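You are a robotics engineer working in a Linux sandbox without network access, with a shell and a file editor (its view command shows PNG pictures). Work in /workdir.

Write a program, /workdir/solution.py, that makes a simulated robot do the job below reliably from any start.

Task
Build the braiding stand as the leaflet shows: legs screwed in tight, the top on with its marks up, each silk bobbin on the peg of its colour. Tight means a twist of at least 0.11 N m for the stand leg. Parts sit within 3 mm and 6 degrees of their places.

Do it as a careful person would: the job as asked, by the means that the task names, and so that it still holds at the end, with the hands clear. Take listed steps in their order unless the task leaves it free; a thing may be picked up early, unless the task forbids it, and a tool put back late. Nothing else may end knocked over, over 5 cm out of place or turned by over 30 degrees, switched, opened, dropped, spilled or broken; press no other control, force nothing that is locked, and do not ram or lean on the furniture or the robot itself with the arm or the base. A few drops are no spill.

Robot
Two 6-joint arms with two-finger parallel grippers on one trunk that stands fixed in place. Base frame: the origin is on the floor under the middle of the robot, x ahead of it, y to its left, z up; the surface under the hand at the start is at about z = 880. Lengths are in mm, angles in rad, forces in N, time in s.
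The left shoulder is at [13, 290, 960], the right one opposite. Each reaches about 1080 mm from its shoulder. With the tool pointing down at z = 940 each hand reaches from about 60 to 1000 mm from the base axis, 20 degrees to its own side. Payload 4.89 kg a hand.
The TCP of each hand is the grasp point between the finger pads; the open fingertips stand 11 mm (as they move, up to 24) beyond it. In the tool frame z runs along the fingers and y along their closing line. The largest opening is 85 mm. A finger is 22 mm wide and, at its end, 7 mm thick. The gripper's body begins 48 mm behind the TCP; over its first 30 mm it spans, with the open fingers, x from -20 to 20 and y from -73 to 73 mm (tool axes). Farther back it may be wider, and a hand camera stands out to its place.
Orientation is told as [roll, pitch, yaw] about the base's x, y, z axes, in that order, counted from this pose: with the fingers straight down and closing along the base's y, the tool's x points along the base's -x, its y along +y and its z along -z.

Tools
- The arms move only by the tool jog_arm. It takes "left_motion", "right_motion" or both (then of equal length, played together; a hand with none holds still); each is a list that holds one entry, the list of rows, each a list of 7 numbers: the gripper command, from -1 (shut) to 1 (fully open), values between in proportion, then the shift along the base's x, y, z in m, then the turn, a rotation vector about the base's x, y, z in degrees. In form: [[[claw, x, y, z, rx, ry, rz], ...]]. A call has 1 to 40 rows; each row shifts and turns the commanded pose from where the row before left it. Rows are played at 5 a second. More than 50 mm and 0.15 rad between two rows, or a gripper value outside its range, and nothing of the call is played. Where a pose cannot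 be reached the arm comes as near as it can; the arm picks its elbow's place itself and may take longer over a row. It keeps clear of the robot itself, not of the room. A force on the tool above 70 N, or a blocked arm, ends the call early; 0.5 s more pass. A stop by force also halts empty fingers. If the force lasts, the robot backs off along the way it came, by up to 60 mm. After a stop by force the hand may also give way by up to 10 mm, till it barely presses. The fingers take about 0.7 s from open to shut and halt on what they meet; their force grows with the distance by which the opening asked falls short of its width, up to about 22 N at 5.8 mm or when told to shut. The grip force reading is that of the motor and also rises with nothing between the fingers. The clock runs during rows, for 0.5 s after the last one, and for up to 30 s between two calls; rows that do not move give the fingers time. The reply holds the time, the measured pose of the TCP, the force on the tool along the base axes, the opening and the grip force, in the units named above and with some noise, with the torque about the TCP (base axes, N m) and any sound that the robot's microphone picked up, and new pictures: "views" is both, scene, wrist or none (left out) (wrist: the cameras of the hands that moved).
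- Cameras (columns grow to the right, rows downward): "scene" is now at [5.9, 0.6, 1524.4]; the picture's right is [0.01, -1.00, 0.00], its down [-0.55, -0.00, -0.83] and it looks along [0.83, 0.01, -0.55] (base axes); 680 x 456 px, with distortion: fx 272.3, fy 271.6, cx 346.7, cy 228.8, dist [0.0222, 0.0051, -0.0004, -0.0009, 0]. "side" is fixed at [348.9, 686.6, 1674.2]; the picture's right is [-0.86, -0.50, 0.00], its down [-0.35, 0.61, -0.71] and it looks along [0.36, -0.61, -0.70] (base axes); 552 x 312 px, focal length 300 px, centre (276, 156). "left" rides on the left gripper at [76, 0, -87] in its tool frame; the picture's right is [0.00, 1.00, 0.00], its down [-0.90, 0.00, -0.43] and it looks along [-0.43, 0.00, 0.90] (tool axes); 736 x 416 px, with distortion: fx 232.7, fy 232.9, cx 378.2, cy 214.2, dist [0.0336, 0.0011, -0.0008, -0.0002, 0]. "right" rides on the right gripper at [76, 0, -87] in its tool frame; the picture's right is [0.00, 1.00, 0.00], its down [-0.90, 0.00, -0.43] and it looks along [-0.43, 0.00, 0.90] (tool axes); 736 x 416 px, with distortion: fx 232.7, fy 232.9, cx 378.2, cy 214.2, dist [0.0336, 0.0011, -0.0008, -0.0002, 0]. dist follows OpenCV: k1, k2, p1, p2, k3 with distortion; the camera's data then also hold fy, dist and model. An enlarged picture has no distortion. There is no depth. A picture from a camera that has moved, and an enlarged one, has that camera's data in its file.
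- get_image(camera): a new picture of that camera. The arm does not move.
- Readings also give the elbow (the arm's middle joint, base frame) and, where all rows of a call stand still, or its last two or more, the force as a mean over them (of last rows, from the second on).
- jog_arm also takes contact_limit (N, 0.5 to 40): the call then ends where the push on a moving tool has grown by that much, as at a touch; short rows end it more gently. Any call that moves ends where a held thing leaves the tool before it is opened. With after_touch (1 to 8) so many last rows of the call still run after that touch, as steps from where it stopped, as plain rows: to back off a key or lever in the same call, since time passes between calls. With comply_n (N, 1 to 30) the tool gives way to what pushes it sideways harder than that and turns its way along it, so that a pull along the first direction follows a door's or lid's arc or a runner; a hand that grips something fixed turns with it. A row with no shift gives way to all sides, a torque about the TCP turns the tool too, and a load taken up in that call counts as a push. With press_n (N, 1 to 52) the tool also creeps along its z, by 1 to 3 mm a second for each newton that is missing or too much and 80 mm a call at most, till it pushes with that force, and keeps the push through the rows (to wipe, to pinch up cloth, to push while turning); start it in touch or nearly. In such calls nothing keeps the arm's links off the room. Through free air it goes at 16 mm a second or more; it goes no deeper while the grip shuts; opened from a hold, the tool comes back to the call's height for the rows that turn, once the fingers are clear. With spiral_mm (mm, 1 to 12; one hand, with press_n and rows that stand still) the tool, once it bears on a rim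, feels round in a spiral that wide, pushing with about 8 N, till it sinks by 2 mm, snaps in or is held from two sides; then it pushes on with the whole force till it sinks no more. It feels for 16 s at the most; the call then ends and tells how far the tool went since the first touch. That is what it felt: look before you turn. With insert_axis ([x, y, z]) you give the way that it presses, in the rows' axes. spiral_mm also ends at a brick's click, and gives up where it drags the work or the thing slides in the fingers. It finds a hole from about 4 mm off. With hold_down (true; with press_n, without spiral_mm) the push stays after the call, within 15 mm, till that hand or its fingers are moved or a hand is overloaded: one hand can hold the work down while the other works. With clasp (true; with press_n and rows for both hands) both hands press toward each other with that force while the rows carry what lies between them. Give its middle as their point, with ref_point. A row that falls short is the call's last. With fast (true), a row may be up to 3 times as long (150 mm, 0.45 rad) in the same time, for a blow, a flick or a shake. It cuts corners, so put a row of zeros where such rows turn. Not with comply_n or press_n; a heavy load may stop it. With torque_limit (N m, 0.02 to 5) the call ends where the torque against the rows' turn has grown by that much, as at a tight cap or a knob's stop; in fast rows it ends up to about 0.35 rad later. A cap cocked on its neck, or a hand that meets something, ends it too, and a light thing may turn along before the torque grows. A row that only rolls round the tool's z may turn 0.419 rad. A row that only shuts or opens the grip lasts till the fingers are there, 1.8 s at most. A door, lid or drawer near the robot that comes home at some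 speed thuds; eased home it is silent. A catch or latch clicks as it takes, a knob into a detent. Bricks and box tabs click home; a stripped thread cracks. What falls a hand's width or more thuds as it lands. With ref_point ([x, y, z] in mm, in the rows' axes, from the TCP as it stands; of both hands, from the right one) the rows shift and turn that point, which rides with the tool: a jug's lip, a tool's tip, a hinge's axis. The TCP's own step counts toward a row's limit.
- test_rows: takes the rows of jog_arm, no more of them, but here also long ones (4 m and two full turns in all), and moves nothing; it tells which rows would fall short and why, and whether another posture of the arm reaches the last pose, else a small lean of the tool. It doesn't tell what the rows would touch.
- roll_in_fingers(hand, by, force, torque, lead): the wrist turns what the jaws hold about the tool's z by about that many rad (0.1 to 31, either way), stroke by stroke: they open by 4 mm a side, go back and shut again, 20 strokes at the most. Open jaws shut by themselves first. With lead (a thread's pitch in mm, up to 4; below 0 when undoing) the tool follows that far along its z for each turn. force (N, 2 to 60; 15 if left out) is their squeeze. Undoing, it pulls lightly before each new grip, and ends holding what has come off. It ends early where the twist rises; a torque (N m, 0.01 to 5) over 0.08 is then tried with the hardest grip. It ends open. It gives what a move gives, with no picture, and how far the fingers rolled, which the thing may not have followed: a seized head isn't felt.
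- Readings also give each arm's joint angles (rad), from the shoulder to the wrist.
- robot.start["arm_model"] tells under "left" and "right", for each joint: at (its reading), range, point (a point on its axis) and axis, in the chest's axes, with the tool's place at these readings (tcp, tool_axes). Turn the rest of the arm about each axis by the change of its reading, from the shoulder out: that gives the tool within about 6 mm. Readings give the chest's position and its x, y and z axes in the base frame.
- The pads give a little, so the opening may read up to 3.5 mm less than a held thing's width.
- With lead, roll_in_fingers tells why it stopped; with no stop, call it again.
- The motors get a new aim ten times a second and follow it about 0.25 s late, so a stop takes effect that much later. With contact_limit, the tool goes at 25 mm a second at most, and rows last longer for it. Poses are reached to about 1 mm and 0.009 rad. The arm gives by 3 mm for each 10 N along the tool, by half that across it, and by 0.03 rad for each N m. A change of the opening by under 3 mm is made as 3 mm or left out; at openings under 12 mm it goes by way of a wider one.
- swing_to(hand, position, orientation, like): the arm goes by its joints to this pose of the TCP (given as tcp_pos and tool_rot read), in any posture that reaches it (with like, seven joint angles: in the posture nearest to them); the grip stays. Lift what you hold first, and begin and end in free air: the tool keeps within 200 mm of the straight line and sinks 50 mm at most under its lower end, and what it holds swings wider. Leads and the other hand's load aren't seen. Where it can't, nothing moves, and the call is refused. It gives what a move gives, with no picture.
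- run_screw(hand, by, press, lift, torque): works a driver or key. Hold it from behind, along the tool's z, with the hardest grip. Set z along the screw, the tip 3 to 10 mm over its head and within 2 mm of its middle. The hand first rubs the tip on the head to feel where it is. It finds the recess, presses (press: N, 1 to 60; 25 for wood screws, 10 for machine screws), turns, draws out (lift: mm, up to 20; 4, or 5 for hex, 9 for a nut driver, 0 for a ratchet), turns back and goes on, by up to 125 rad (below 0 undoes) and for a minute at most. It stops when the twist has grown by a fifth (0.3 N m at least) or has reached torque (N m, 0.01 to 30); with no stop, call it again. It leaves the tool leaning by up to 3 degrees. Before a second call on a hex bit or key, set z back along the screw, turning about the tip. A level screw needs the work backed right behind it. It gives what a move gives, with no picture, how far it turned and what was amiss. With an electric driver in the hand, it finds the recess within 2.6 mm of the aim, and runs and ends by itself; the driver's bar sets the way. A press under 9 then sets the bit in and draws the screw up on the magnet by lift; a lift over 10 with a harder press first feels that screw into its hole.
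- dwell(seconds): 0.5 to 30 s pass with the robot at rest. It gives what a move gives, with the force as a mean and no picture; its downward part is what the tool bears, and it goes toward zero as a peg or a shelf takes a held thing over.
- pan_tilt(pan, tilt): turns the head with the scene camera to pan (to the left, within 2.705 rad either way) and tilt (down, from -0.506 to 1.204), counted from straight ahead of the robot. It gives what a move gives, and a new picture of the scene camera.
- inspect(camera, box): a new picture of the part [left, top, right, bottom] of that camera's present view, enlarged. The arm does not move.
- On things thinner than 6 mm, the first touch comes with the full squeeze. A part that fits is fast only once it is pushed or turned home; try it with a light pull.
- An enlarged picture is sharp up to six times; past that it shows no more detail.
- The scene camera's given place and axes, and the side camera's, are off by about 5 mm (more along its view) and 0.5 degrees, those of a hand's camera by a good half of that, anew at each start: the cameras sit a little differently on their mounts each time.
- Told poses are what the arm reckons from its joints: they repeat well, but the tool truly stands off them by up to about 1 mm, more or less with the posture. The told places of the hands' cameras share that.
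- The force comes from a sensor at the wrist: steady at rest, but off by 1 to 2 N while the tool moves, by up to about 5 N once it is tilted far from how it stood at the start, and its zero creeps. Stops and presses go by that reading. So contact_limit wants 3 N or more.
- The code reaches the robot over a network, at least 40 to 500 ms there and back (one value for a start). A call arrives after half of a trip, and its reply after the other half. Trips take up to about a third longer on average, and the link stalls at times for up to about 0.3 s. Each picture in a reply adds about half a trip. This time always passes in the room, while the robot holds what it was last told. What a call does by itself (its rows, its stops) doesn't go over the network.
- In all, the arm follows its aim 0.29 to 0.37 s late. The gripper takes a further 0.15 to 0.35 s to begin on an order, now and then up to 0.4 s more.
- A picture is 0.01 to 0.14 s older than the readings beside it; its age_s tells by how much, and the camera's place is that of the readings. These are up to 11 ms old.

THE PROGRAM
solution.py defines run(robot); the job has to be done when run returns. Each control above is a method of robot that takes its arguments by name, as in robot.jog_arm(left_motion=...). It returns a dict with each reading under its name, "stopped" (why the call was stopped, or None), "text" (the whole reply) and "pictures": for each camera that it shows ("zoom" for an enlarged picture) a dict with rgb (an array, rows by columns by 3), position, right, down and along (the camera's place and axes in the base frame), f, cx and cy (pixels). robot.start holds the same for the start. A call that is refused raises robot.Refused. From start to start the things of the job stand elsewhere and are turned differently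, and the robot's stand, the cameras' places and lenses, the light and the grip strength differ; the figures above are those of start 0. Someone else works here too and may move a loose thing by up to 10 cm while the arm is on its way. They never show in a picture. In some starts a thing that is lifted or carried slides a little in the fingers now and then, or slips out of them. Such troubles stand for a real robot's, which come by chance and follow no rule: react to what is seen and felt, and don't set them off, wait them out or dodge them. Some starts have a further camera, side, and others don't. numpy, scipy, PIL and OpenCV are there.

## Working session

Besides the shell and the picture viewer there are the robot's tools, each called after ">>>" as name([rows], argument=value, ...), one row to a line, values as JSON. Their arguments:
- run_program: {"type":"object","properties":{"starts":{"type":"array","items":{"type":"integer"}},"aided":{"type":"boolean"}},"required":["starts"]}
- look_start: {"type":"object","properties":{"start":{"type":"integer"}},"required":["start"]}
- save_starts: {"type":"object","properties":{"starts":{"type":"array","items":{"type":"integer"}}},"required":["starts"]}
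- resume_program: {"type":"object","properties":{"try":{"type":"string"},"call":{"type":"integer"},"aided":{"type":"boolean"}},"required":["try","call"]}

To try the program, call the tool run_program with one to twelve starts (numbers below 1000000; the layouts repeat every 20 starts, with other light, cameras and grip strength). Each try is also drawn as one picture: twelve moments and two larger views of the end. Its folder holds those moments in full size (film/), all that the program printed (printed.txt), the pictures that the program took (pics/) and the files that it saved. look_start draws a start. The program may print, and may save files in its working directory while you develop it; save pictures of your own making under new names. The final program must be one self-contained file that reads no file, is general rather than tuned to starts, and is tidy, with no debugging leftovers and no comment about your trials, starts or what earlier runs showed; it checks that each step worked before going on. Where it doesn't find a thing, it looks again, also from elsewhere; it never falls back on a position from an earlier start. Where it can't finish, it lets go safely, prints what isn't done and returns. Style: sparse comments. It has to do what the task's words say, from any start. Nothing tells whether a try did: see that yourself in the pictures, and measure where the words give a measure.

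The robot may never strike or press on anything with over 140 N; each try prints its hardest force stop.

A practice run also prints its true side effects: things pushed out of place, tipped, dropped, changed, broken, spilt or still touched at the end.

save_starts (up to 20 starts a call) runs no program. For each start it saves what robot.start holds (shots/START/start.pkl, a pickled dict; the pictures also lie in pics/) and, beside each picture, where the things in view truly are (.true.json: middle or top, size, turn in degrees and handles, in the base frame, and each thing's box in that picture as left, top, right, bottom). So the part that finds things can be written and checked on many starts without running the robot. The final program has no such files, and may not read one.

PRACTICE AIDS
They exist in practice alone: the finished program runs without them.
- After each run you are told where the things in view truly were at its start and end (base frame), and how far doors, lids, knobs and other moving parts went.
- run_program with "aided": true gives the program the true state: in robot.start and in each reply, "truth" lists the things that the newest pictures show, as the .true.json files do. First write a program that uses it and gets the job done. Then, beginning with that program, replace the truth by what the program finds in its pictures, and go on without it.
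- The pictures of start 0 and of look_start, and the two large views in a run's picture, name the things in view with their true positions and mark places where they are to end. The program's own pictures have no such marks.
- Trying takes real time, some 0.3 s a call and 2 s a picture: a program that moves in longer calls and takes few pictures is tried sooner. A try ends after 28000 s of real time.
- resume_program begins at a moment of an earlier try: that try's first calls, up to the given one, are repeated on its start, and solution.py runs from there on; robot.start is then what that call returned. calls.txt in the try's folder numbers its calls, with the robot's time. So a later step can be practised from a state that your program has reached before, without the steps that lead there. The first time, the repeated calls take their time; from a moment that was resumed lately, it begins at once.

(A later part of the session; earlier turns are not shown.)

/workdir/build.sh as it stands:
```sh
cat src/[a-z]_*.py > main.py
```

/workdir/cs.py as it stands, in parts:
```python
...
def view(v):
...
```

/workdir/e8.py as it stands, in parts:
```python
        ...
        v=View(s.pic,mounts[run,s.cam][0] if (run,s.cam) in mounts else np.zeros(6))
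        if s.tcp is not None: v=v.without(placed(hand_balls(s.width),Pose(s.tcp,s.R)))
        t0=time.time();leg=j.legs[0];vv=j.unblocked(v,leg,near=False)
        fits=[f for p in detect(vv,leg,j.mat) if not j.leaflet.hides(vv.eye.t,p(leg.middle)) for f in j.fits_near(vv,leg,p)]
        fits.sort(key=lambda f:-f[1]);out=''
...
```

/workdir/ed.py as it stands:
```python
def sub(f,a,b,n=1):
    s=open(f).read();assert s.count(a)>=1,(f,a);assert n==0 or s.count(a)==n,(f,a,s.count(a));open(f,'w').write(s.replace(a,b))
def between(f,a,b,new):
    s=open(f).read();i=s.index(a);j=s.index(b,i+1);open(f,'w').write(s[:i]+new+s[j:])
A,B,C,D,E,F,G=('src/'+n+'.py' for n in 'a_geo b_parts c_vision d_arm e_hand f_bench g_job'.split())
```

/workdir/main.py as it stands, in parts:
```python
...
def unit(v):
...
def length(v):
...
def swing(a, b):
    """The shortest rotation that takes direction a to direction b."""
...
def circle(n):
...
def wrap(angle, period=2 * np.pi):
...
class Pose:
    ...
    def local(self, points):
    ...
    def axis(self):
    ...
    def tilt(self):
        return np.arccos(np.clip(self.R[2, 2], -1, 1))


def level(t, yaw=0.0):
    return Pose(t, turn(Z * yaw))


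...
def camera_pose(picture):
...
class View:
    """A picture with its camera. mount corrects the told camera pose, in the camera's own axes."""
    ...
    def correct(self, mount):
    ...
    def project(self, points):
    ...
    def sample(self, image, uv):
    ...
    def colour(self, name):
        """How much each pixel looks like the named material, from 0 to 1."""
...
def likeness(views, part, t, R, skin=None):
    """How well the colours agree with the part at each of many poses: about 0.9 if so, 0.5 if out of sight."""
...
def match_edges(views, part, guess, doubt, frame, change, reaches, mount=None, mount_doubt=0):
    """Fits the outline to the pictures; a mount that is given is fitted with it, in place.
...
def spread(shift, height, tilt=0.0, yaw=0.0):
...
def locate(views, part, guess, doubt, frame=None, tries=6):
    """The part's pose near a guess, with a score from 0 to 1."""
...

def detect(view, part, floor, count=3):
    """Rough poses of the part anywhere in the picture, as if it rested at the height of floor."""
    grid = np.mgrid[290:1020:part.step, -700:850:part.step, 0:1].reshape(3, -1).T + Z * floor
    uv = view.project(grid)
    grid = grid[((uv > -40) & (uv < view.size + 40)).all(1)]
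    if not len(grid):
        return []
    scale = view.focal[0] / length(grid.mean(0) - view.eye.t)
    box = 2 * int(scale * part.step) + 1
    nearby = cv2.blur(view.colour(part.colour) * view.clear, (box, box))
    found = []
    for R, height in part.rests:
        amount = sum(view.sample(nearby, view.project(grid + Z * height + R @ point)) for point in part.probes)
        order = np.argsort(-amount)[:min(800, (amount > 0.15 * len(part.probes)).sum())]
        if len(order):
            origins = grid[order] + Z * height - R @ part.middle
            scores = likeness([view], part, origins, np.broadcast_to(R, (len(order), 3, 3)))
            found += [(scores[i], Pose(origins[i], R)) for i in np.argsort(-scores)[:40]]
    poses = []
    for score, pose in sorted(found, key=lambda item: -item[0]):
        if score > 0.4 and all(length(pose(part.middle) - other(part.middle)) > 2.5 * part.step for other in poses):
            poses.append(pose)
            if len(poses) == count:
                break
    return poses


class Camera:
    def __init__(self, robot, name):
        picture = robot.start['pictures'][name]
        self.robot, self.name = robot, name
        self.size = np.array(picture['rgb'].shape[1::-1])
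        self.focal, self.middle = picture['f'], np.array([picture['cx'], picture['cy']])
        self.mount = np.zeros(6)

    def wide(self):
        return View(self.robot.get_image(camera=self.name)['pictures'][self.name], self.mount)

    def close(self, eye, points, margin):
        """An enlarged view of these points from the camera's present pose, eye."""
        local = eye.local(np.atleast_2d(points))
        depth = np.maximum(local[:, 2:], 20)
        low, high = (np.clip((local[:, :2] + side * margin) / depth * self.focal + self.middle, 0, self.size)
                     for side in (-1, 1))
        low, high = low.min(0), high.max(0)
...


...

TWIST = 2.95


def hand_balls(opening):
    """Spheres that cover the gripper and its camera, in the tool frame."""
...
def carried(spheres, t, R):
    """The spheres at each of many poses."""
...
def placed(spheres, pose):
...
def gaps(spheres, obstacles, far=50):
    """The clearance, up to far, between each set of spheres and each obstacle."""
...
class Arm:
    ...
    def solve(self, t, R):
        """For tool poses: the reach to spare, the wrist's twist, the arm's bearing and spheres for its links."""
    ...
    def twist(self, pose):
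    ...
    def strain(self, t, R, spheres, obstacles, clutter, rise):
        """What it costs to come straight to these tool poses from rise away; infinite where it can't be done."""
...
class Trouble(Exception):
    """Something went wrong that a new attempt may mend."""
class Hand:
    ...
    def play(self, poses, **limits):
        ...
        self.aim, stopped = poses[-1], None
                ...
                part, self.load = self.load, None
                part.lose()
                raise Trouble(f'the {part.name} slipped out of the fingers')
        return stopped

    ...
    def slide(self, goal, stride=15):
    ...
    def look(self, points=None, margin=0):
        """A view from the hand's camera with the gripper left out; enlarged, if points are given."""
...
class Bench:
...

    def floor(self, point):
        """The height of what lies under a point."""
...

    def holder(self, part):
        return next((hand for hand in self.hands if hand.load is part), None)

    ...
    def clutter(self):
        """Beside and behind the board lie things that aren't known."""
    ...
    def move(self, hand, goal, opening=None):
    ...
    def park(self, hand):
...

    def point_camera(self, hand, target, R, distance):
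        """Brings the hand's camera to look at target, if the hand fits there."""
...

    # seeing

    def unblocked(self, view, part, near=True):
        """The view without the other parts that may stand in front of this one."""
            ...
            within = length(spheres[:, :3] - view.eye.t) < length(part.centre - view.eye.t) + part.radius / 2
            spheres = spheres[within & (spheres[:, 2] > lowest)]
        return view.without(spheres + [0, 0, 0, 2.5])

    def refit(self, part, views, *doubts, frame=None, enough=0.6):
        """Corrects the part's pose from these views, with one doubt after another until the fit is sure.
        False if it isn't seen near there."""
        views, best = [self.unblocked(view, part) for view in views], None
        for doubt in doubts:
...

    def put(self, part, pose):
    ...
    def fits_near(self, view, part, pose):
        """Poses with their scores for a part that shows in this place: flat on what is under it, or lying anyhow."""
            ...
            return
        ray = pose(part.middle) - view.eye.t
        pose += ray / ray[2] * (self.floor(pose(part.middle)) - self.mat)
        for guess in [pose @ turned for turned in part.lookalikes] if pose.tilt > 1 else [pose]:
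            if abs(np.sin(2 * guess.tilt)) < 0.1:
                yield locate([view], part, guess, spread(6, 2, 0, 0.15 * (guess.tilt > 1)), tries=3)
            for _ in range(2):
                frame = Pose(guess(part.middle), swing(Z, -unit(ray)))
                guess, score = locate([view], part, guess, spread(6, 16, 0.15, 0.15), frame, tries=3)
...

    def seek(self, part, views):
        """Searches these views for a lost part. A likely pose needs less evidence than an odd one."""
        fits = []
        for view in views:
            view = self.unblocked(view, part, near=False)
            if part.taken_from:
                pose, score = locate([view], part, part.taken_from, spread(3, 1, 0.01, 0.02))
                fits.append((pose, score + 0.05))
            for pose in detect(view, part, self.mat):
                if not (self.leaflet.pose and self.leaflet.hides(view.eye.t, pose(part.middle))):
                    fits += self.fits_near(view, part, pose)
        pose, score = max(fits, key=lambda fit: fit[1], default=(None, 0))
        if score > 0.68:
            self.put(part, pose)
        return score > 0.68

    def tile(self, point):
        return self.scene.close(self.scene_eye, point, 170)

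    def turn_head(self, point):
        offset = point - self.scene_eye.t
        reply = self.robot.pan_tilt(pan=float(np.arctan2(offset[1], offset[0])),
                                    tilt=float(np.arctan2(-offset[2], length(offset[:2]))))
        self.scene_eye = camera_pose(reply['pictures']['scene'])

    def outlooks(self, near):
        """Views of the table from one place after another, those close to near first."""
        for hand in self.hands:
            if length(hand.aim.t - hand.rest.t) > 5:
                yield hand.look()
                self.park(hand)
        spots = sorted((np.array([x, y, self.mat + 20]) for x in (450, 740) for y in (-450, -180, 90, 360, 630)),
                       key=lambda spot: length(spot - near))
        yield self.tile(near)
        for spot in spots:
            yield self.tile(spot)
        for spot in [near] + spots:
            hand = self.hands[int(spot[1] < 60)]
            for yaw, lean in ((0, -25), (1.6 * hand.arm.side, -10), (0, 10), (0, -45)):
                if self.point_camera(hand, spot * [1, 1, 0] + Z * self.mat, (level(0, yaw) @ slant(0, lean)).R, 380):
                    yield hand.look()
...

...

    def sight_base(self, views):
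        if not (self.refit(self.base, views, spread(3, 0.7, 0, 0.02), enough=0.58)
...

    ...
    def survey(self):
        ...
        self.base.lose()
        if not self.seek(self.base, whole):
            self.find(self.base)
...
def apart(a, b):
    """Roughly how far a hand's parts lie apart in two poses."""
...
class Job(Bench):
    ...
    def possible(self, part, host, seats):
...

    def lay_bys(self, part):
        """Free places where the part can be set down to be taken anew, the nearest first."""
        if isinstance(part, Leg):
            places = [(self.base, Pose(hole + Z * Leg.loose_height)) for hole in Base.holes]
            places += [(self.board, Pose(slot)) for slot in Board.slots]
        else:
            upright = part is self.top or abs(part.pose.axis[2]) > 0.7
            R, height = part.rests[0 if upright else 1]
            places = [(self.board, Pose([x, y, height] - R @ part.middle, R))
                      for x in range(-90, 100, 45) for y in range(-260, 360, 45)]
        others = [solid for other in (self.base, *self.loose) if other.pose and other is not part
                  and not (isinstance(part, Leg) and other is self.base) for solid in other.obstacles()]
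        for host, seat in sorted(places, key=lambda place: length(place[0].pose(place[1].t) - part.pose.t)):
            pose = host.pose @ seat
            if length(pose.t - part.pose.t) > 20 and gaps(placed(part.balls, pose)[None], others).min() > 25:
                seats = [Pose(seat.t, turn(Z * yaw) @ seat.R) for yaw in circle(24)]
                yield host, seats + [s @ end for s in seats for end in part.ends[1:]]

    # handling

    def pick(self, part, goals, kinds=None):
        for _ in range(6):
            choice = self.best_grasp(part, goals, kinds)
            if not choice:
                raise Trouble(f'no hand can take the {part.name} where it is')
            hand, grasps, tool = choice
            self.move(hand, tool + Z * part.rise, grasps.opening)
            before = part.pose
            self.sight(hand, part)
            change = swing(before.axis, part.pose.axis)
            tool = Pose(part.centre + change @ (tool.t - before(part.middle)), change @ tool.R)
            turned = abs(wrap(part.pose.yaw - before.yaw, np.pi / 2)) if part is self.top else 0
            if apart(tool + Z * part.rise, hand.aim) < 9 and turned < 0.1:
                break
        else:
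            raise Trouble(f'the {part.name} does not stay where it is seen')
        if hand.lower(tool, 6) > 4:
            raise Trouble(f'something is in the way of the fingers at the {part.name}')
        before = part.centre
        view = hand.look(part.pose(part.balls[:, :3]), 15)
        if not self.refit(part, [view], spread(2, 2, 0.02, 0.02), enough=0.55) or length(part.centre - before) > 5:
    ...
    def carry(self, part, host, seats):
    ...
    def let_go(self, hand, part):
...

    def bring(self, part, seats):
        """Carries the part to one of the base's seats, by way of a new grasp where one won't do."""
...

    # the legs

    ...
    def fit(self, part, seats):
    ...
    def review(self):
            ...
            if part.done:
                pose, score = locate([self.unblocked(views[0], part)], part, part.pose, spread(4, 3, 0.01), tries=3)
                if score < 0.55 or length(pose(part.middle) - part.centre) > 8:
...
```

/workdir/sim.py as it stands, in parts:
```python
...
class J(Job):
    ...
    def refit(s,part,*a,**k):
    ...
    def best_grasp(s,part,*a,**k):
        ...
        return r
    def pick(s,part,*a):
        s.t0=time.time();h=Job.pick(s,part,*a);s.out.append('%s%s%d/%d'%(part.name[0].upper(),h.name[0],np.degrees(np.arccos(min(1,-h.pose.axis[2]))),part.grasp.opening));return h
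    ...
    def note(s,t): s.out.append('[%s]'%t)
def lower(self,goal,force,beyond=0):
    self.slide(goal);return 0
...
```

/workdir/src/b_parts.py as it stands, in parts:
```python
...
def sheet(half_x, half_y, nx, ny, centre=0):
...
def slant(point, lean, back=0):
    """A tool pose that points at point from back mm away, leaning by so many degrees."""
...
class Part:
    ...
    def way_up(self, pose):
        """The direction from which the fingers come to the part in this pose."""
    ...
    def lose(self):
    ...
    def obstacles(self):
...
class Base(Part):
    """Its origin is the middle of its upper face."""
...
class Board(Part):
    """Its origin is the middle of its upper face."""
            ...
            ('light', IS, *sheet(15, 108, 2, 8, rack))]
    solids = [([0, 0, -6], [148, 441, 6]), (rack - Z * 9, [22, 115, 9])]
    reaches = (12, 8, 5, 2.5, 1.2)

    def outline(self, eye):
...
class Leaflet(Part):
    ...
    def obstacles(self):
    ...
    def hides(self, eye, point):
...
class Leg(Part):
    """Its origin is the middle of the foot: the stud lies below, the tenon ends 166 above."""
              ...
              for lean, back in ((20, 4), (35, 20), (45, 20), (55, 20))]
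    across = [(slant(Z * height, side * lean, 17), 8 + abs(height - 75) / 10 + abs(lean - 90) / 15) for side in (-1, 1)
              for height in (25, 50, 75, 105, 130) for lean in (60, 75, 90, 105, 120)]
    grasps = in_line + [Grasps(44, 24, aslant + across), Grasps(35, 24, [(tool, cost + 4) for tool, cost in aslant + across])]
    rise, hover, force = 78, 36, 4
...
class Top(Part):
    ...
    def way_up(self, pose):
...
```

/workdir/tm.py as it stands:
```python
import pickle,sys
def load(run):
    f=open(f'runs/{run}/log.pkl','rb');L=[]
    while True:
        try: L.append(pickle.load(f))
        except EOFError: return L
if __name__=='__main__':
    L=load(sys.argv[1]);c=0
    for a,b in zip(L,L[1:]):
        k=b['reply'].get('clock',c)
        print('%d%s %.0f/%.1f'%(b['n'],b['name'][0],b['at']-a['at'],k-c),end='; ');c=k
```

View /workdir/v/a.png

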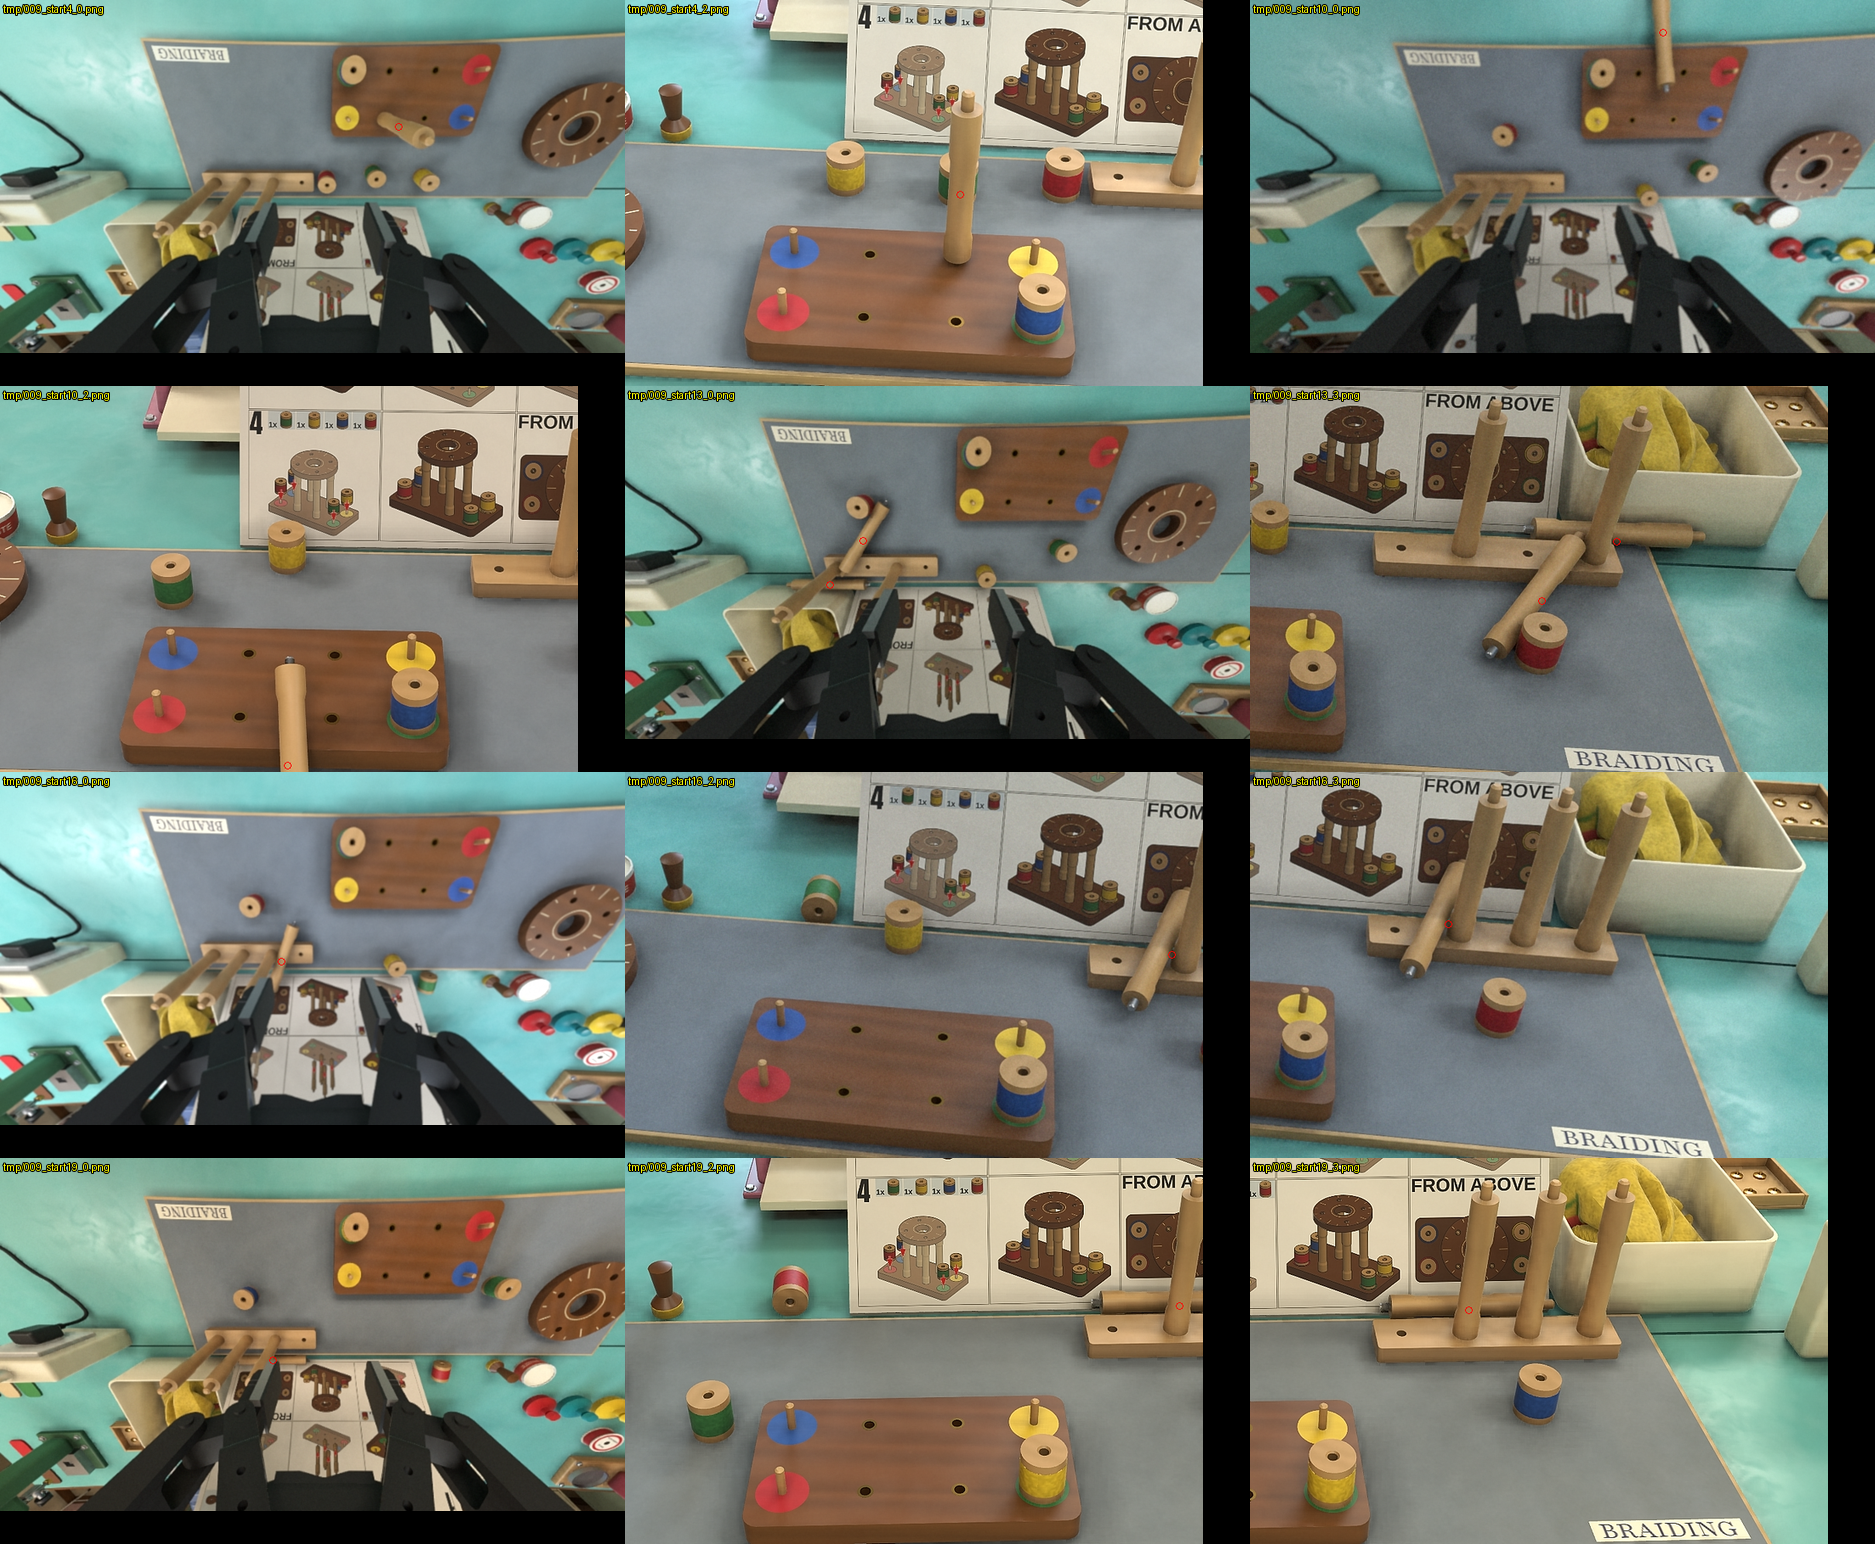

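```bash
cd /workdir && python3 - <<'E'
from ed import *
between(C,"def detect(","class Camera","""def detect(view, part, floor, lowest, count=4):
    \"\"\"Rough poses of the part anywhere in the picture: flat on the floor under it, or propped up from lowest.\"\"\"
    grid = np.mgrid[290:1020:part.step, -700:850:part.step, 0:1].reshape(3, -1).T + Z * lowest
    uv = view.project(grid)
    grid = grid[((uv > -40) & (uv < view.size + 40)).all(1)]
    if not len(grid):
        return []
    scale = view.focal[0] / length(grid.mean(0) - view.eye.t)
    box = 2 * int(scale * part.step) + 1
    nearby = cv2.blur(view.colour(part.colour) * view.clear, (box, box))
    ground, found = np.c_[grid[:, :2], floor(grid)], []
    for R, height in part.rests:
        centres = (ground if Pose(0, R).flat else grid) + Z * height
        amount = sum(view.sample(nearby, view.project(centres + R @ point)) for point in part.probes)
        order = np.argsort(-amount)[:min(800, (amount > 0.15 * len(part.probes)).sum())]
        if len(order):
            origins = centres[order] - R @ part.middle
            scores = likeness([view], part, origins, np.broadcast_to(R, (len(order), 3, 3)))
            found += [(scores[i], Pose(origins[i], R)) for i in np.argsort(-scores)[:40]]
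    poses = []
    for score, pose in sorted(found, key=lambda item: -item[0]):
        if score > 0.4 and all(length(pose(part.middle) - other(part.middle)) > 2.5 * part.step for other in poses):
            poses.append(pose)
            if len(poses) == count:
                break
    return poses


""")
sub(A,"""        return np.arccos(np.clip(self.R[2, 2], -1, 1))
""","""        return np.arccos(np.clip(self.R[2, 2], -1, 1))

    @property
    def flat(self):
        return abs(wrap(self.tilt, np.pi / 2)) < 0.05
""")
between(F,"    def floor(","    def holder(","""    def floor(self, points):
        \"\"\"The height of what lies under these points.\"\"\"
        heights = np.full(points.shape[:-1], self.mat - Board.thickness)
        for part, centre, half in ((self.board, 0 * Z, [148, 441]), (self.board, Board.rack, [22, 115]),
                                   (self.base, 0 * Z, [70, 130])):
            if part.pose:
                over = (np.abs(part.pose.local(points) - centre)[..., :2] < half).all(-1)
                heights = np.where(over, part.pose(centre)[2], heights)
        return heights

""")
sub(F,"""        ray = pose(part.middle) - view.eye.t
        pose += ray / ray[2] * (self.floor(pose(part.middle)) - self.mat)
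""","")
sub(F,"if abs(np.sin(2 * guess.tilt)) < 0.1:","if guess.flat:")
sub(F,"swing(Z, -unit(ray))","swing(Z, unit(view.eye.t - guess(part.middle)))")
sub(F,"detect(view, part, self.mat)","detect(view, part, self.floor, self.mat)")
sub(F,"""            spheres = spheres[within & (spheres[:, 2] > lowest)]
""","""            spheres = spheres[within & (spheres[:, 2] > lowest)]
        elif isinstance(part, Leg):
            spheres = np.r_[spheres, placed(Board.balls, self.board.pose)]
""")
sub(B,"""    solids = [([0, 0, -6], [148, 441, 6]), (rack - Z * 9, [22, 115, 9])]
""","""    solids = [([0, 0, -6], [148, 441, 6]), (rack - Z * 9, [22, 115, 9])]
    balls = balls(sheet(15, 108, 3, 18, rack - Z * 9)[0], 9)
""")
sub('e8.py',"detect(vv,leg,j.mat)","detect(vv,leg,j.floor,j.mat)")
sub('e8.py',"""        if s.tcp is not None""","""        if s.cam=='scene':
            vs=[View(x.pic,np.zeros(6)) for x in sh[-2:]];m=np.zeros(6)
            p,_=locate(vs,j.base,j.base.pose,spread(10,6,0,0.03));m[:3]=(B-p.t)@v.eye.R
            for x in vs: x.correct(m)
            match_edges(vs,j.base,j.base.pose,spread(.3,.3),j.base.pose,np.zeros(6),(4,2.5,1.5,1),m,spread(4,6,.01,.01));v.correct(m)
        if s.tcp is not None""")
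E
sh build.sh; python3 e8.py
```

```text
start4 right 0 in G  | 0.88 [-0.8 -0.1  1.4] tilt 0/0 az 142 | 0.53 [ 348.7 -614.9  -73.8] tilt 65/0 az 37 1.7s
start4 right 1 in G  | 0.89 [-0.8 -0.4  2.2] tilt 0/0 az 141 | 0.53 [ -8.  -16.9  -3.9] tilt 17/0 az 66 1.2s
start4 scene 1 in G  | 0.88 [ 1.5 -0.2 -1.1] tilt 0/0 az -37 | 0.66 [-129.2   92.1 -107.3] tilt 90/0 az -90 2.5s
start4 scene 1 OUT -  | 0.74 [164.9 -11.1 -69. ] tilt 77/0 az 175 2.8s
start9 right 0 in G  | 0.85 [  1.1   0.6 -10.9] tilt 81/75 az 121 | 0.87 [  1.6   1.3 -19.3] tilt 90/75 az 120 3.3s
start9 right 1 in G  | 0.81 [  1.8   0.5 -10.3] tilt 81/75 az 121 | 0.79 [  2.3   1.2 -18.8] tilt 90/75 az 120 1.9s
start9 scene 1 in G  | 0.77 [ 9.9 -1.5 -9.1] tilt 76/75 az 121 | 0.65 [ 23.9 -13.7 -20. ] tilt 90/75 az 108 2.4s
start9 scene 1 in G  | 0.80 [ 8.8 -1.3 -8.1] tilt 76/75 az 121 | 0.66 [ 13.1  -6.6 -11. ] tilt 104/75 az -59 2.6s
start10 right 0 in G  | 0.70 [-2.8 -0.8 -2.3] tilt 103/114 az 23 | 0.72 [-3.3  1.5 -7.9] tilt 102/114 az 23 2.7s
start10 right 1 in G  | 0.76 [-0.6 -2.2  3.4] tilt 113/114 az -174 | 0.67 [ -3.1  10.8 -28. ] tilt 90/114 az 16 2.1s
start10 scene 1 in G  | 0.83 [-1.8 -0.2  3. ] tilt 111/114 az -175 | 0.70 [4.7 0.4 4.5] tilt 69/114 az 6 2.3s
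start10 scene 1 OUT -  | 0.59 [286.4  -4.6   6.4] tilt 105/114 az -25 2.7s
start11 right 0 in G  | 0.65 [ 6.7  3.2 -1. ] tilt 108/108 az 35 | 0.67 [  4.1 -11.   18.2] tilt 71/108 az -144 2.6s
start11 right 1 OUT G  | 0.70 [-0.4 -2.8  3.6] tilt 105/108 az -166 | 0.71 [ -1.4  13.9 -21.3] tilt 90/108 az -154 1.6s
start11 scene 1 OUT -  | 0.63 [  36.4 -130.5   -9.9] tilt 90/108 az -90 2.6s
start11 scene 1 OUT -  | 0.52 [ 526.8 -778.6    7.4] tilt 106/108 az -67 1.3s
start12 right 0 in G  | 0.89 [ 1.1 -1.9 -5.7] tilt 0/0 az 169 | 0.62 [ 62.3 -33.3 -58.1] tilt 90/0 az 153 1.8s
start12 right 1 in G  | 0.92 [ 1.  -1.5 -5.5] tilt 0/0 az 173 | 0.60 [120.3 -98.2 -54.4] tilt 108/0 az -45 1.4s
start12 scene 1 in G  | 0.90 [ 3.2 -1.1 -2.8] tilt 0/0 az -18 | 0.66 [ 49.5 -14.8 -58.7] tilt 90/0 az 164 2.3s
start12 scene 1 in G  | 0.89 [ 3.6 -1.2 -3. ] tilt 0/0 az -21 | 0.64 [ 55.4 -15.9 -58.4] tilt 90/0 az -16 1.6s
start13 right 0 in G  | 0.74 [  4.8  -6.9 -12.6] tilt 90/90 az 91 | 0.75 [-9.2 13.3 38.3] tilt 46/82 az -27 2.6s
start13 right 1 in G  | 0.78 [  6.8 -13.6 -12.9] tilt 90/90 az -90 | 0.69 [-21.6  21.6  34.5] tilt 97/90 az -85 2.0s
start13 scene 1 OUT -  | 0.58 [-202.8  517.5  -22.9] tilt 90/82 az 92 1.9s
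start13 scene 1 in G  | 0.66 [-8.3  7.9 -7.6] tilt 90/82 az 147 | 0.60 [ 29.2 -13.8 -22.6] tilt 85/90 az -96 2.8s
start15 right 0 in G  | 0.82 [-1.1 -0.1 -2. ] tilt 90/90 az 164 | 0.65 [ 426.3 -474.8   24.2] tilt 107/90 az -21 3.0s
start15 right 1 in G  | 0.92 [-0.7  0.2 -0.3] tilt 90/90 az 165 | 0.56 [29.4 -8.  -0. ] tilt 90/90 az 162 1.8s
start15 scene 1 in G  | 0.95 [-0.  -0.1  0. ] tilt 90/90 az 165 | 0.64 [-24.1   6.6   7.9] tilt 104/90 az 165 2.6s
start15 scene 1 in G  | 0.90 [ 0.2 -0.2 -0.3] tilt 90/90 az 165 | 0.52 [-55.1  15.6  65.7] tilt 13/90 az 162 1.4s
start16 right 0 in G  | 0.59 [-10.6   1.1  -5.3] tilt 73/84 az 158 | 0.65 [ -1.6  -2.5 -14.5] tilt 104/84 az -23 1.4s
start16 right 1 in G  | 0.54 [ -4.5   0.6 -15.7] tilt 76/84 az 159 | 0.69 [-52.3  16.7  64.9] tilt 13/84 az -29 1.2s
start16 scene 1 in G  | 0.82 [-0.2  0.8 -0.1] tilt 84/84 az -21 | 0.74 [ 17.1  -1.  -21.4] tilt 90/84 az -20 1.7s
start16 scene 1 in G  | 0.83 [-3.8  1.6  2.7] tilt 85/84 az -21 | 0.74 [ 17.1  -1.  -21.7] tilt 90/84 az -20 1.5s
start19 right 0 in -  | 0.69 [  47.8 -197.9   -5. ] tilt 90/90 az 125 2.8s
start19 right 1 in -  | 0.51 [-52.4  10.7  23.9] tilt 90/90 az -59 2.4s
start19 scene 1 in -  | 0.54 [-23.8  44.7  21. ] tilt 77/90 az -112 2.1s
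start19 scene 1 in -  | 0.49 [ -20.5 -110.7    6.8] tilt 90/90 az -8 2.3s
```

```bash
cd /workdir && python3 - <<'E'
from ed import *
between(F,"    def point_camera(","    # seeing","""    def camera_poses(self, hand, target, R, distance):
        \"\"\"Where the tool must be, turned in these ways, for its camera to look at target; and what each costs.\"\"\"
        t = target - R @ (hand.eye.t + distance * SIGHT)
        spheres = hand_balls(max(hand.width, hand.opening)) + [0, 0, 0, 15]
        return t, hand.arm.strain(t, R, spheres, self.obstacles(), self.clutter(), 0 * Z)

    def point_camera(self, hand, target, R, distance):
        \"\"\"Brings the hand's camera to look at target, if the hand fits there.\"\"\"
        t, cost = self.camera_poses(hand, target, R[None], distance)
        if np.isfinite(cost[0]):
            self.move(hand, Pose(t[0], R))
        return np.isfinite(cost[0])

    def vantage(self, part, target, distance, views=()):
        \"\"\"Brings an empty hand to look at target from another side than these views; gives that hand, if any.\"\"\"
        R = np.array([(level(0, yaw) @ slant(0, lean)).R for yaw in circle(16) for lean in (-45, -28, -10, 10, 25)])
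        rays = R @ SIGHT
        beams = carried(balls(np.outer(np.linspace(45, distance, 12), -SIGHT), 25), np.tile(target, (len(R), 1)), R)
        drawback = 6 * (1 + rays[:, 2]) - gaps(beams, self.obstacles(part), 0).sum(1) / 10
        for view in views:
            drawback += 40 * np.clip(rays @ unit(target - view.eye.t) - 0.75, 0, 1)
        choices = []
        for hand in self.hands:
            t, cost = self.camera_poses(hand, target, R, distance)
            cost += drawback + length(t - hand.aim.t) / 250 + 0.6 * np.abs(hand.arm.solve(t, R)[1] - hand.arm.twist(hand.aim))
            if np.isfinite(cost.min()) and not hand.load:
                choices.append((cost.min(), hand, Pose(t[cost.argmin()], R[cost.argmin()])))
        if not choices:
            return None
        _, hand, pose = min(choices, key=lambda choice: choice[0])
        self.move(hand, pose)
        return hand

""")
sub(D,"""TWIST = 2.95
""","""TWIST = 2.95
SIGHT = np.array([-0.17, 0, 0.985])  # a line of sight of the hand's camera that is well clear of the fingers
""")
between(F,"    def seek(","    def sight_base(","""    def seek(self, part, views):
        \"\"\"The best pose for a lost part in these views, with its score. A likely pose needs less evidence.\"\"\"
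        fits = [(None, 0)]
        for view in views:
            view = self.unblocked(view, part, near=False)
            if part.taken_from:
                pose, score = locate([view], part, part.taken_from, spread(3, 1, 0.01, 0.02))
                fits.append((pose, score + 0.05))
            for pose in detect(view, part, self.floor, self.mat):
                if not (self.leaflet.pose and self.leaflet.hides(view.eye.t, pose(part.middle))):
                    fits += self.fits_near(view, part, pose)
        return max(fits, key=lambda fit: fit[1])

    def spot(self, part, views):
        \"\"\"Places a lost part if it shows clearly in these views.\"\"\"
        pose, score = self.seek(part, views)
        if score > 0.68:
            self.put(part, pose)
        return score > 0.68

    def confirm(self, part, lead, view):
        \"\"\"Looks from two more sides at what may be the part, and places it if the views agree.\"\"\"
        part.pose, views = lead, [view]
        try:
            for _ in range(2):
                hand = self.vantage(part, part.centre, 260, views)
                if hand:
                    views.append(hand.look(part.centre, part.radius + 25))
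            views, fits = [self.unblocked(view, part) for view in views], []
        finally:
            part.pose = None
        for turned in part.lookalikes if lead.tilt > 1 else [Pose(0)]:
            fits.append(locate(views, part, lead @ turned, spread(12, 14, 0.2, 0.2)))
            fits.append(locate(views, part, fits[-1][0], spread(6, 6, 0.1, 0.1)))
        pose, score = max(fits, key=lambda fit: fit[1])
        if score > 0.62:
            self.put(part, pose)
        return score > 0.62

    def tile(self, point):
        for hand in self.hands:
            self.park(hand)
        return self.scene.close(self.scene_eye, point, 170)

    def turn_head(self, point):
        offset = point - self.scene_eye.t
        reply = self.robot.pan_tilt(pan=float(np.arctan2(offset[1], offset[0])),
                                    tilt=float(np.arctan2(-offset[2], length(offset[:2]))))
        self.scene_eye = camera_pose(reply['pictures']['scene'])

    def outlooks(self, part):
        \"\"\"Views of the table from one place after another, those close to where the part was last seen first.\"\"\"
        for hand in self.hands:
            if length(hand.aim.t - hand.rest.t) > 5:
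                yield hand.look()
        spots = [np.array([x, y, self.mat + 20]) for x in (450, 740) for y in (-450, -180, 90, 360, 630)]
        spots = sorted([part.last_seen, *spots], key=lambda spot: length(spot - part.last_seen))
        for spot in spots:
            yield self.tile(spot)
        for spot in spots:
            hand = self.vantage(part, spot, 340)
            if hand:
                yield hand.look()

    def find(self, part):
        \"\"\"Searches until the part is found. Strong leads are followed at once, weak ones at the end.\"\"\"
        part.sought, leads = True, []
        for view in self.outlooks(part):
            pose, score = self.seek(part, [view])
            if score > 0.68 and part is self.base or score > 0.78 and pose.tilt < 0.04:
                return self.put(part, pose)
            if score > 0.68 and self.confirm(part, pose, view):
                return
            if 0.5 < score <= 0.68 and part is not self.base:
                leads.append((score, pose, view))
        if not any(self.confirm(part, *lead[1:]) for lead in sorted(leads, key=lambda lead: -lead[0])[:4]):
            raise Trouble(f'the {part.name} is nowhere to be seen')

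    def sight(self, hand, part):
        \"\"\"Measures a part that is expected before this hand's camera; one that isn't there is searched for.\"\"\"
        first = spread(5, 2, part.wobble) if part.pose.tilt < 0.08 else spread(3, 1.5, 0.02, 0.04)
        if not self.refit(part, [hand.look(part.pose(part.balls[:, :3]), 25)], first, *[spread(6, 6, 0.1, 0.1)] * 2):
            part.lose()
            self.find(part)

""")
sub(F,"""                part.lose()
                self.seek(part, tiles)""","""                part.lose()
                self.spot(part, tiles)""")
sub(F,"if not self.seek(self.base, whole):","if not self.spot(self.base, whole):")
sub(F,"""        for hand in self.hands:
            self.park(hand)
        self.turn_head(""","""        for hand in self.hands:
            self.park(hand)
        self.turn_head(""")
sub(G,"""        for hand in self.hands:
            self.park(hand)
        views = [self.tile(self.base.pose.t + Z * 70)]
""","""        view = self.tile(self.base.pose.t + Z * 70)
""")
sub(G,"self.unblocked(views[0], part)","self.unblocked(view, part)")
sub(B,"""    across = [(slant(Z * height, side * lean, 17), 8 + abs(height - 75) / 10 + abs(lean - 90) / 15) for side in (-1, 1)
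              for height in (25, 50, 75, 105, 130) for lean in (60, 75, 90, 105, 120)]
""","""    across = [(slant(Z * height, side * lean, back), 6 + abs(height - 75) / 10 + abs(lean - 90) / 15 + back / 3)
              for side in (-1, 1) for height in (25, 50, 75, 105, 130) for lean in (60, 75, 90, 105, 120) for back in (9, 17)]
""")
between(G,"    def lay_bys(","    # handling","""    def lay_bys(self, part):
        \"\"\"Free places where the part can be set down to be taken anew, each with its seats; the best first.\"\"\"
        upright = part is self.top or isinstance(part, Bobbin) and abs(part.pose.axis[2]) > 0.7
        R, height = part.rests[0 if upright else 1]
        places = [(0, self.board, Pose([x, y, height] - R @ part.middle, R))
                  for x in range(-90, 100, 45) for y in range(-260, 360, 45)]
        if isinstance(part, Leg):
            places += [(2000, self.base, Pose(hole + Z * Leg.loose_height)) for hole in Base.holes]
            places += [(1000, self.board, Pose(slot)) for slot in Board.slots]
        loose = [solid for other in self.loose if other.pose and other is not part for solid in other.obstacles()]
        fixed = self.base.obstacles() + self.board.obstacles()[1:] + self.leaflet.obstacles()
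        for bonus, host, seat in sorted(places, key=lambda place: length(place[1].pose(place[2].t) - part.pose.t) - place[0]):
            centre = seat(part.middle)
            seats = [level(centre, yaw) @ Pose(-centre) @ seat @ end for end in part.ends for yaw in circle(24)]
            spheres = np.array([placed(part.balls, host.pose @ seat) for seat in seats])
            free = gaps(spheres, loose if bonus else loose + fixed).min(1, initial=50) > 25
            if free.any() and length(host.pose(centre) - part.centre) > 20:
                yield host, [seat for seat, usable in zip(seats, free) if usable]

""")
between(G,"    def pick(","        before = part.centre\n","""    def pick(self, part, goals, kinds=None):
        for _ in range(6):
            choice = self.best_grasp(part, goals, kinds)
            if not choice:
                raise Trouble(f'no hand can take the {part.name} where it is')
            hand, grasps, tool = choice
            before = part.pose
            self.move(hand, tool + part.way_up(before) * part.rise, grasps.opening)
            self.sight(hand, part)
            change, up = swing(before.axis, part.pose.axis), part.way_up(part.pose)
            tool = Pose(part.centre + change @ (tool.t - before(part.middle)), change @ tool.R)
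            turned = abs(wrap(part.pose.yaw - before.yaw, np.pi / 2)) if part is self.top else 0
            if apart(tool + up * part.rise, hand.aim) < 9 and turned < 0.1:
                break
        else:
            raise Trouble(f'the {part.name} does not stay where it is seen')
        if hand.lower(tool, 6, up=up) > 4:
            hand.slide(tool + up * part.rise)
            raise Trouble(f'something is in the way of the fingers at the {part.name}')
""")
between(G,"    def bring(","    # the legs","""    def by_way_of(self, part, seats):
        \"\"\"A place to set the part down so that a new grasp takes it to one of the base's seats; None if there is none.\"\"\"
        goals = [self.base.pose @ seat for seat in seats]
        for host, interim in self.lay_bys(part):
            if self.possible(part, host, interim):
                if interim[0].tilt > 0.1:
                    interim = [seat for seat in interim if self.best_grasp(part, goals, None, host.pose @ seat)]
                elif not (host is self.base or self.best_grasp(part, goals, None, host.pose @ interim[0])):
                    continue
                if interim and self.possible(part, host, interim):
                    return host, interim
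        return None

    def bring(self, part, seats):
        \"\"\"Carries the part to one of the base's seats, by way of a new grasp where one won't do.\"\"\"
        if not self.possible(part, self.base, seats):
            place = self.by_way_of(part, seats)
            if not place:
                raise Trouble(f'no hand can bring the {part.name} to its place')
            self.let_go(self.carry(part, *place)[0], part)
        return self.carry(part, self.base, seats)

""")
E
sh build.sh; python3 sim.py 0 1 2 3 4 5 6 7 8 9 & python3 sim.py 10 11 12 13 14 15 16 17 18 19; wait
```

```text
Traceback (most recent call last):
Traceback (most recent call last):
  File "/workdir/sim.py", line 56, in <module>
    for n in map(int,sys.argv[1:]): go(n,n)
                                    ~~^^^^^
  File "/workdir/sim.py", line 52, in go
    j.build()
    ~~~~~~~^^
  File "/workdir/main.py", line 1594, in build
    if not all(self.persist(self.fit_leg, hole) for hole in holes):
           ~~~^^^^^^^^^^^^^^^^^^^^^^^^^^^^^^^^^^^^^^^^^^^^^^^^^^^^
  File "/workdir/main.py", line 1594, in <genexpr>
    if not all(self.persist(self.fit_leg, hole) for hole in holes):
               ~~~~~~~~~~~~^^^^^^^^^^^^^^^^^^^^
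  File "/workdir/main.py", line 1579, in persist
    step(*arguments)
    ~~~~^^^^^^^^^^^^
  File "/workdir/main.py", line 1498, in fit_leg
    hand, seat = self.bring(leg, seats)
                 ~~~~~~~~~~^^^^^^^^^^^^
  File "/workdir/main.py", line 1445, in bring
    return self.carry(part, self.base, seats)
           ~~~~~~~~~~^^^^^^^^^^^^^^^^^^^^^^^^
  File "/workdir/main.py", line 1417, in carry
    hand = self.holder(part) or self.take(part, [host.pose @ seat for seat in seats])
                                ~~~~~~~~~^^^^^^^^^^^^^^^^^^^^^^^^^^^^^^^^^^^^^^^^^^^^
  File "/workdir/main.py", line 1404, in take
    hand = self.pick(part, goals)
  File "/workdir/sim.py", line 43, in pick
    s.t0=time.time();h=Job.pick(s,part,*a);s.out.append('%s%s%d/%d'%(part.name[0].upper(),h.name[0],np.degrees(np.arccos(min(1,-h.pose.axis[2]))),part.grasp.opening));return h
                       ~~~~~~~~^^^^^^^^^^^
  File "/workdir/main.py", line 1347, in pick
    if hand.lower(tool, 6, up=up) > 4:
       ~~~~~~~~~~^^^^^^^^^^^^^^^^
TypeError: lower() got an unexpected keyword argument 'up'
  File "/workdir/sim.py", line 56, in <module>
    for n in map(int,sys.argv[1:]): go(n,n)
                                    ~~^^^^^
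  File "/workdir/sim.py", line 52, in go
    j.build()
    ~~~~~~~^^
  File "/workdir/main.py", line 1594, in build
    if not all(self.persist(self.fit_leg, hole) for hole in holes):
           ~~~^^^^^^^^^^^^^^^^^^^^^^^^^^^^^^^^^^^^^^^^^^^^^^^^^^^^
  File "/workdir/main.py", line 1594, in <genexpr>
    if not all(self.persist(self.fit_leg, hole) for hole in holes):
               ~~~~~~~~~~~~^^^^^^^^^^^^^^^^^^^^
  File "/workdir/main.py", line 1579, in persist
    step(*arguments)
    ~~~~^^^^^^^^^^^^
  File "/workdir/main.py", line 1498, in fit_leg
    hand, seat = self.bring(leg, seats)
                 ~~~~~~~~~~^^^^^^^^^^^^
  File "/workdir/main.py", line 1445, in bring
    return self.carry(part, self.base, seats)
           ~~~~~~~~~~^^^^^^^^^^^^^^^^^^^^^^^^
  File "/workdir/main.py", line 1417, in carry
    hand = self.holder(part) or self.take(part, [host.pose @ seat for seat in seats])
                                ~~~~~~~~~^^^^^^^^^^^^^^^^^^^^^^^^^^^^^^^^^^^^^^^^^^^^
  File "/workdir/main.py", line 1404, in take
    hand = self.pick(part, goals)
  File "/workdir/sim.py", line 43, in pick
    s.t0=time.time();h=Job.pick(s,part,*a);s.out.append('%s%s%d/%d'%(part.name[0].upper(),h.name[0],np.degrees(np.arccos(min(1,-h.pose.axis[2]))),part.grasp.opening));return h
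                       ~~~~~~~~^^^^^^^^^^^
  File "/workdir/main.py", line 1347, in pick
    if hand.lower(tool, 6, up=up) > 4:
       ~~~~~~~~~~^^^^^^^^^^^^^^^^
TypeError: lower() got an unexpected keyword argument 'up'
```

```bash
cd /workdir && sed -i 's/def lower(self,goal,force,beyond=0):/def lower(self,goal,force,beyond=0,up=Z):/' sim.py; python3 sim.py 0 1 2 3 4 5 6 7 8 9 > /tmp/a.txt & python3 sim.py 10 11 12 13 14 15 16 17 18 19 > /tmp/b.txt; wait; cat /tmp/a.txt /tmp/b.txt
```

```text
0 Lr0/44>0 Lr0/44>0 Lr0/44>0 Lr0/44>0 Tl0/72>0 Yr22/54>21 Gl21/54>21 Bl21/54>21 Rr21/54>21  1288 6s
1 Lr0/44>0 Lr0/44>0 Lr0/44>0 Lr0/44>0 Tl0/72>0 Bl22/54>22 Yl21/54>21 Rl21/54>21 Gl21/54>21  1222 5s
2 Ll20/44>20 Ll0/44Lr0/44>0 Lr0/44>0 Lr0/44>0 Tl0/72>0 Yl22/54>21 Gl21/54>21 Bl21/54>21 Rl0/54>board Rl35/54>54  1331 7s
3 Lr0/44>0 Lr0/44>0 Lr0/44>0 Lr0/44>0 Tl0/72>0 Gl21/54>21 Yr21/54>21 Rl21/54>21 Bl21/54>21  1268 6s
4 Lr0/44>0 Lr0/44>0 Lr0/44>0 Lr0/44>0 Tl0/72>0 Yr21/54>21 Rr21/54>21 Gl21/54>21 Bl55/54>55  1267 6s
5 Lr0/44>0 Lr0/44>0 Lr0/44>0 Lr0/44>0 Tl0/72>0 Br21/54>21 Gr21/54>21 Rl21/54>21 Yr21/54>21  1279 6s
6 Ll20/44>20 Ll0/44Lr0/44>0 Lr0/44>0 Lr0/44>0 Tl0/72>0 Yl21/54>21 Bl21/54>21 Gl21/54>21 Rl21/54>21  1282 8s
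7 Lr0/44>0 Lr0/44>0 Lr0/44>0 Lr0/44>0 Tl0/72>0 Yr21/54>21 Gl21/54>21 Bl21/54>21 Rl21/54>21  1287 5s
8 Lr0/44>0 Lr0/44>0 Lr0/44>0 Lr0/44>0 Tl0/72>0 Gl22/54>21 Bl21/54>21 Yl21/54>21 Rl21/54>21  1228 5s
9 Lr0/44>0 Lr0/44>0 Lr0/44>0 Lr0/44>0 Tl0/72>0 Gr21/54>21 Yr22/54>21 Br21/54>21 Rl21/54>21  1270 7s
10 Lr0/44>0 Lr0/44>0 Lr0/44>0 Lr0/44>0 Tl0/72>0 Yl22/54>21 Gr22/54>21 Bl21/54>21 Rl21/54>21  1244 5s
11 Lr0/44>0 Lr0/44>0 Lr0/44>0 Lr0/44>0 Tl0/72>0 Bl22/54>21 Gr21/54>21 Rr21/54>21 Yr21/54>21  1255 5s
12 Lr0/44>0 Lr0/44>0 Lr0/44>0 Lr0/44>0 Tl0/72>0 Br21/54>21 Rr22/54>21 Yr22/54>21 Gr21/54>21  1247 8s
13 Lr0/44>0 Lr0/44>0 Lr0/44>0 Lr0/44>0 Tl0/72>0 Gr21/54>21 Yr21/54>21 Rl22/54>21 Bl21/54>21  1219 5s
14 Lr0/44>0 Lr0/44>0 Lr0/44>0 Lr0/44>0 Tl0/72>0 Rr21/54>21 Yr21/54>21 Bl21/54>21 Gr21/54>21  1272 7s
15 Lr0/44>0 Lr0/44>0 Lr0/44>0 Lr0/44>0 Tl0/72>0 Rr21/54>22 Br21/54>21 Yl21/54>21 Gr21/54>21  1312 10s
16 Lr0/44>0 Lr0/44>0 Lr0/44>0 Lr0/44>0 Tl0/72>0 Rl21/54>21 Bl33/54>33 Gl22/54>22 Yl0/54>board Yl45/54>44  1311 14s
17 Ll0/44>0 Lr0/44>0 Lr0/44>0 Lr0/44>0 Tl0/72>0 Rl21/54>21 Yr21/54>21 Gr21/54>22 Bl21/54>21  1263 5s
18 Lr0/44>0 Lr0/44>0 Lr0/44>0 Lr0/44>0 Tl0/72>0 Bl22/54>22 Yr21/54>21 Gr22/54>21 Rr21/54>21  1240 5s
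19 Lr0/44>0 Lr0/44>0 Lr0/44>0 Lr0/44>0 Tl0/72>0 Gr21/54>21 Rl22/54>21 Bl45/54>44 Yl14/54>board Yl44/54>45  1306 10s
```

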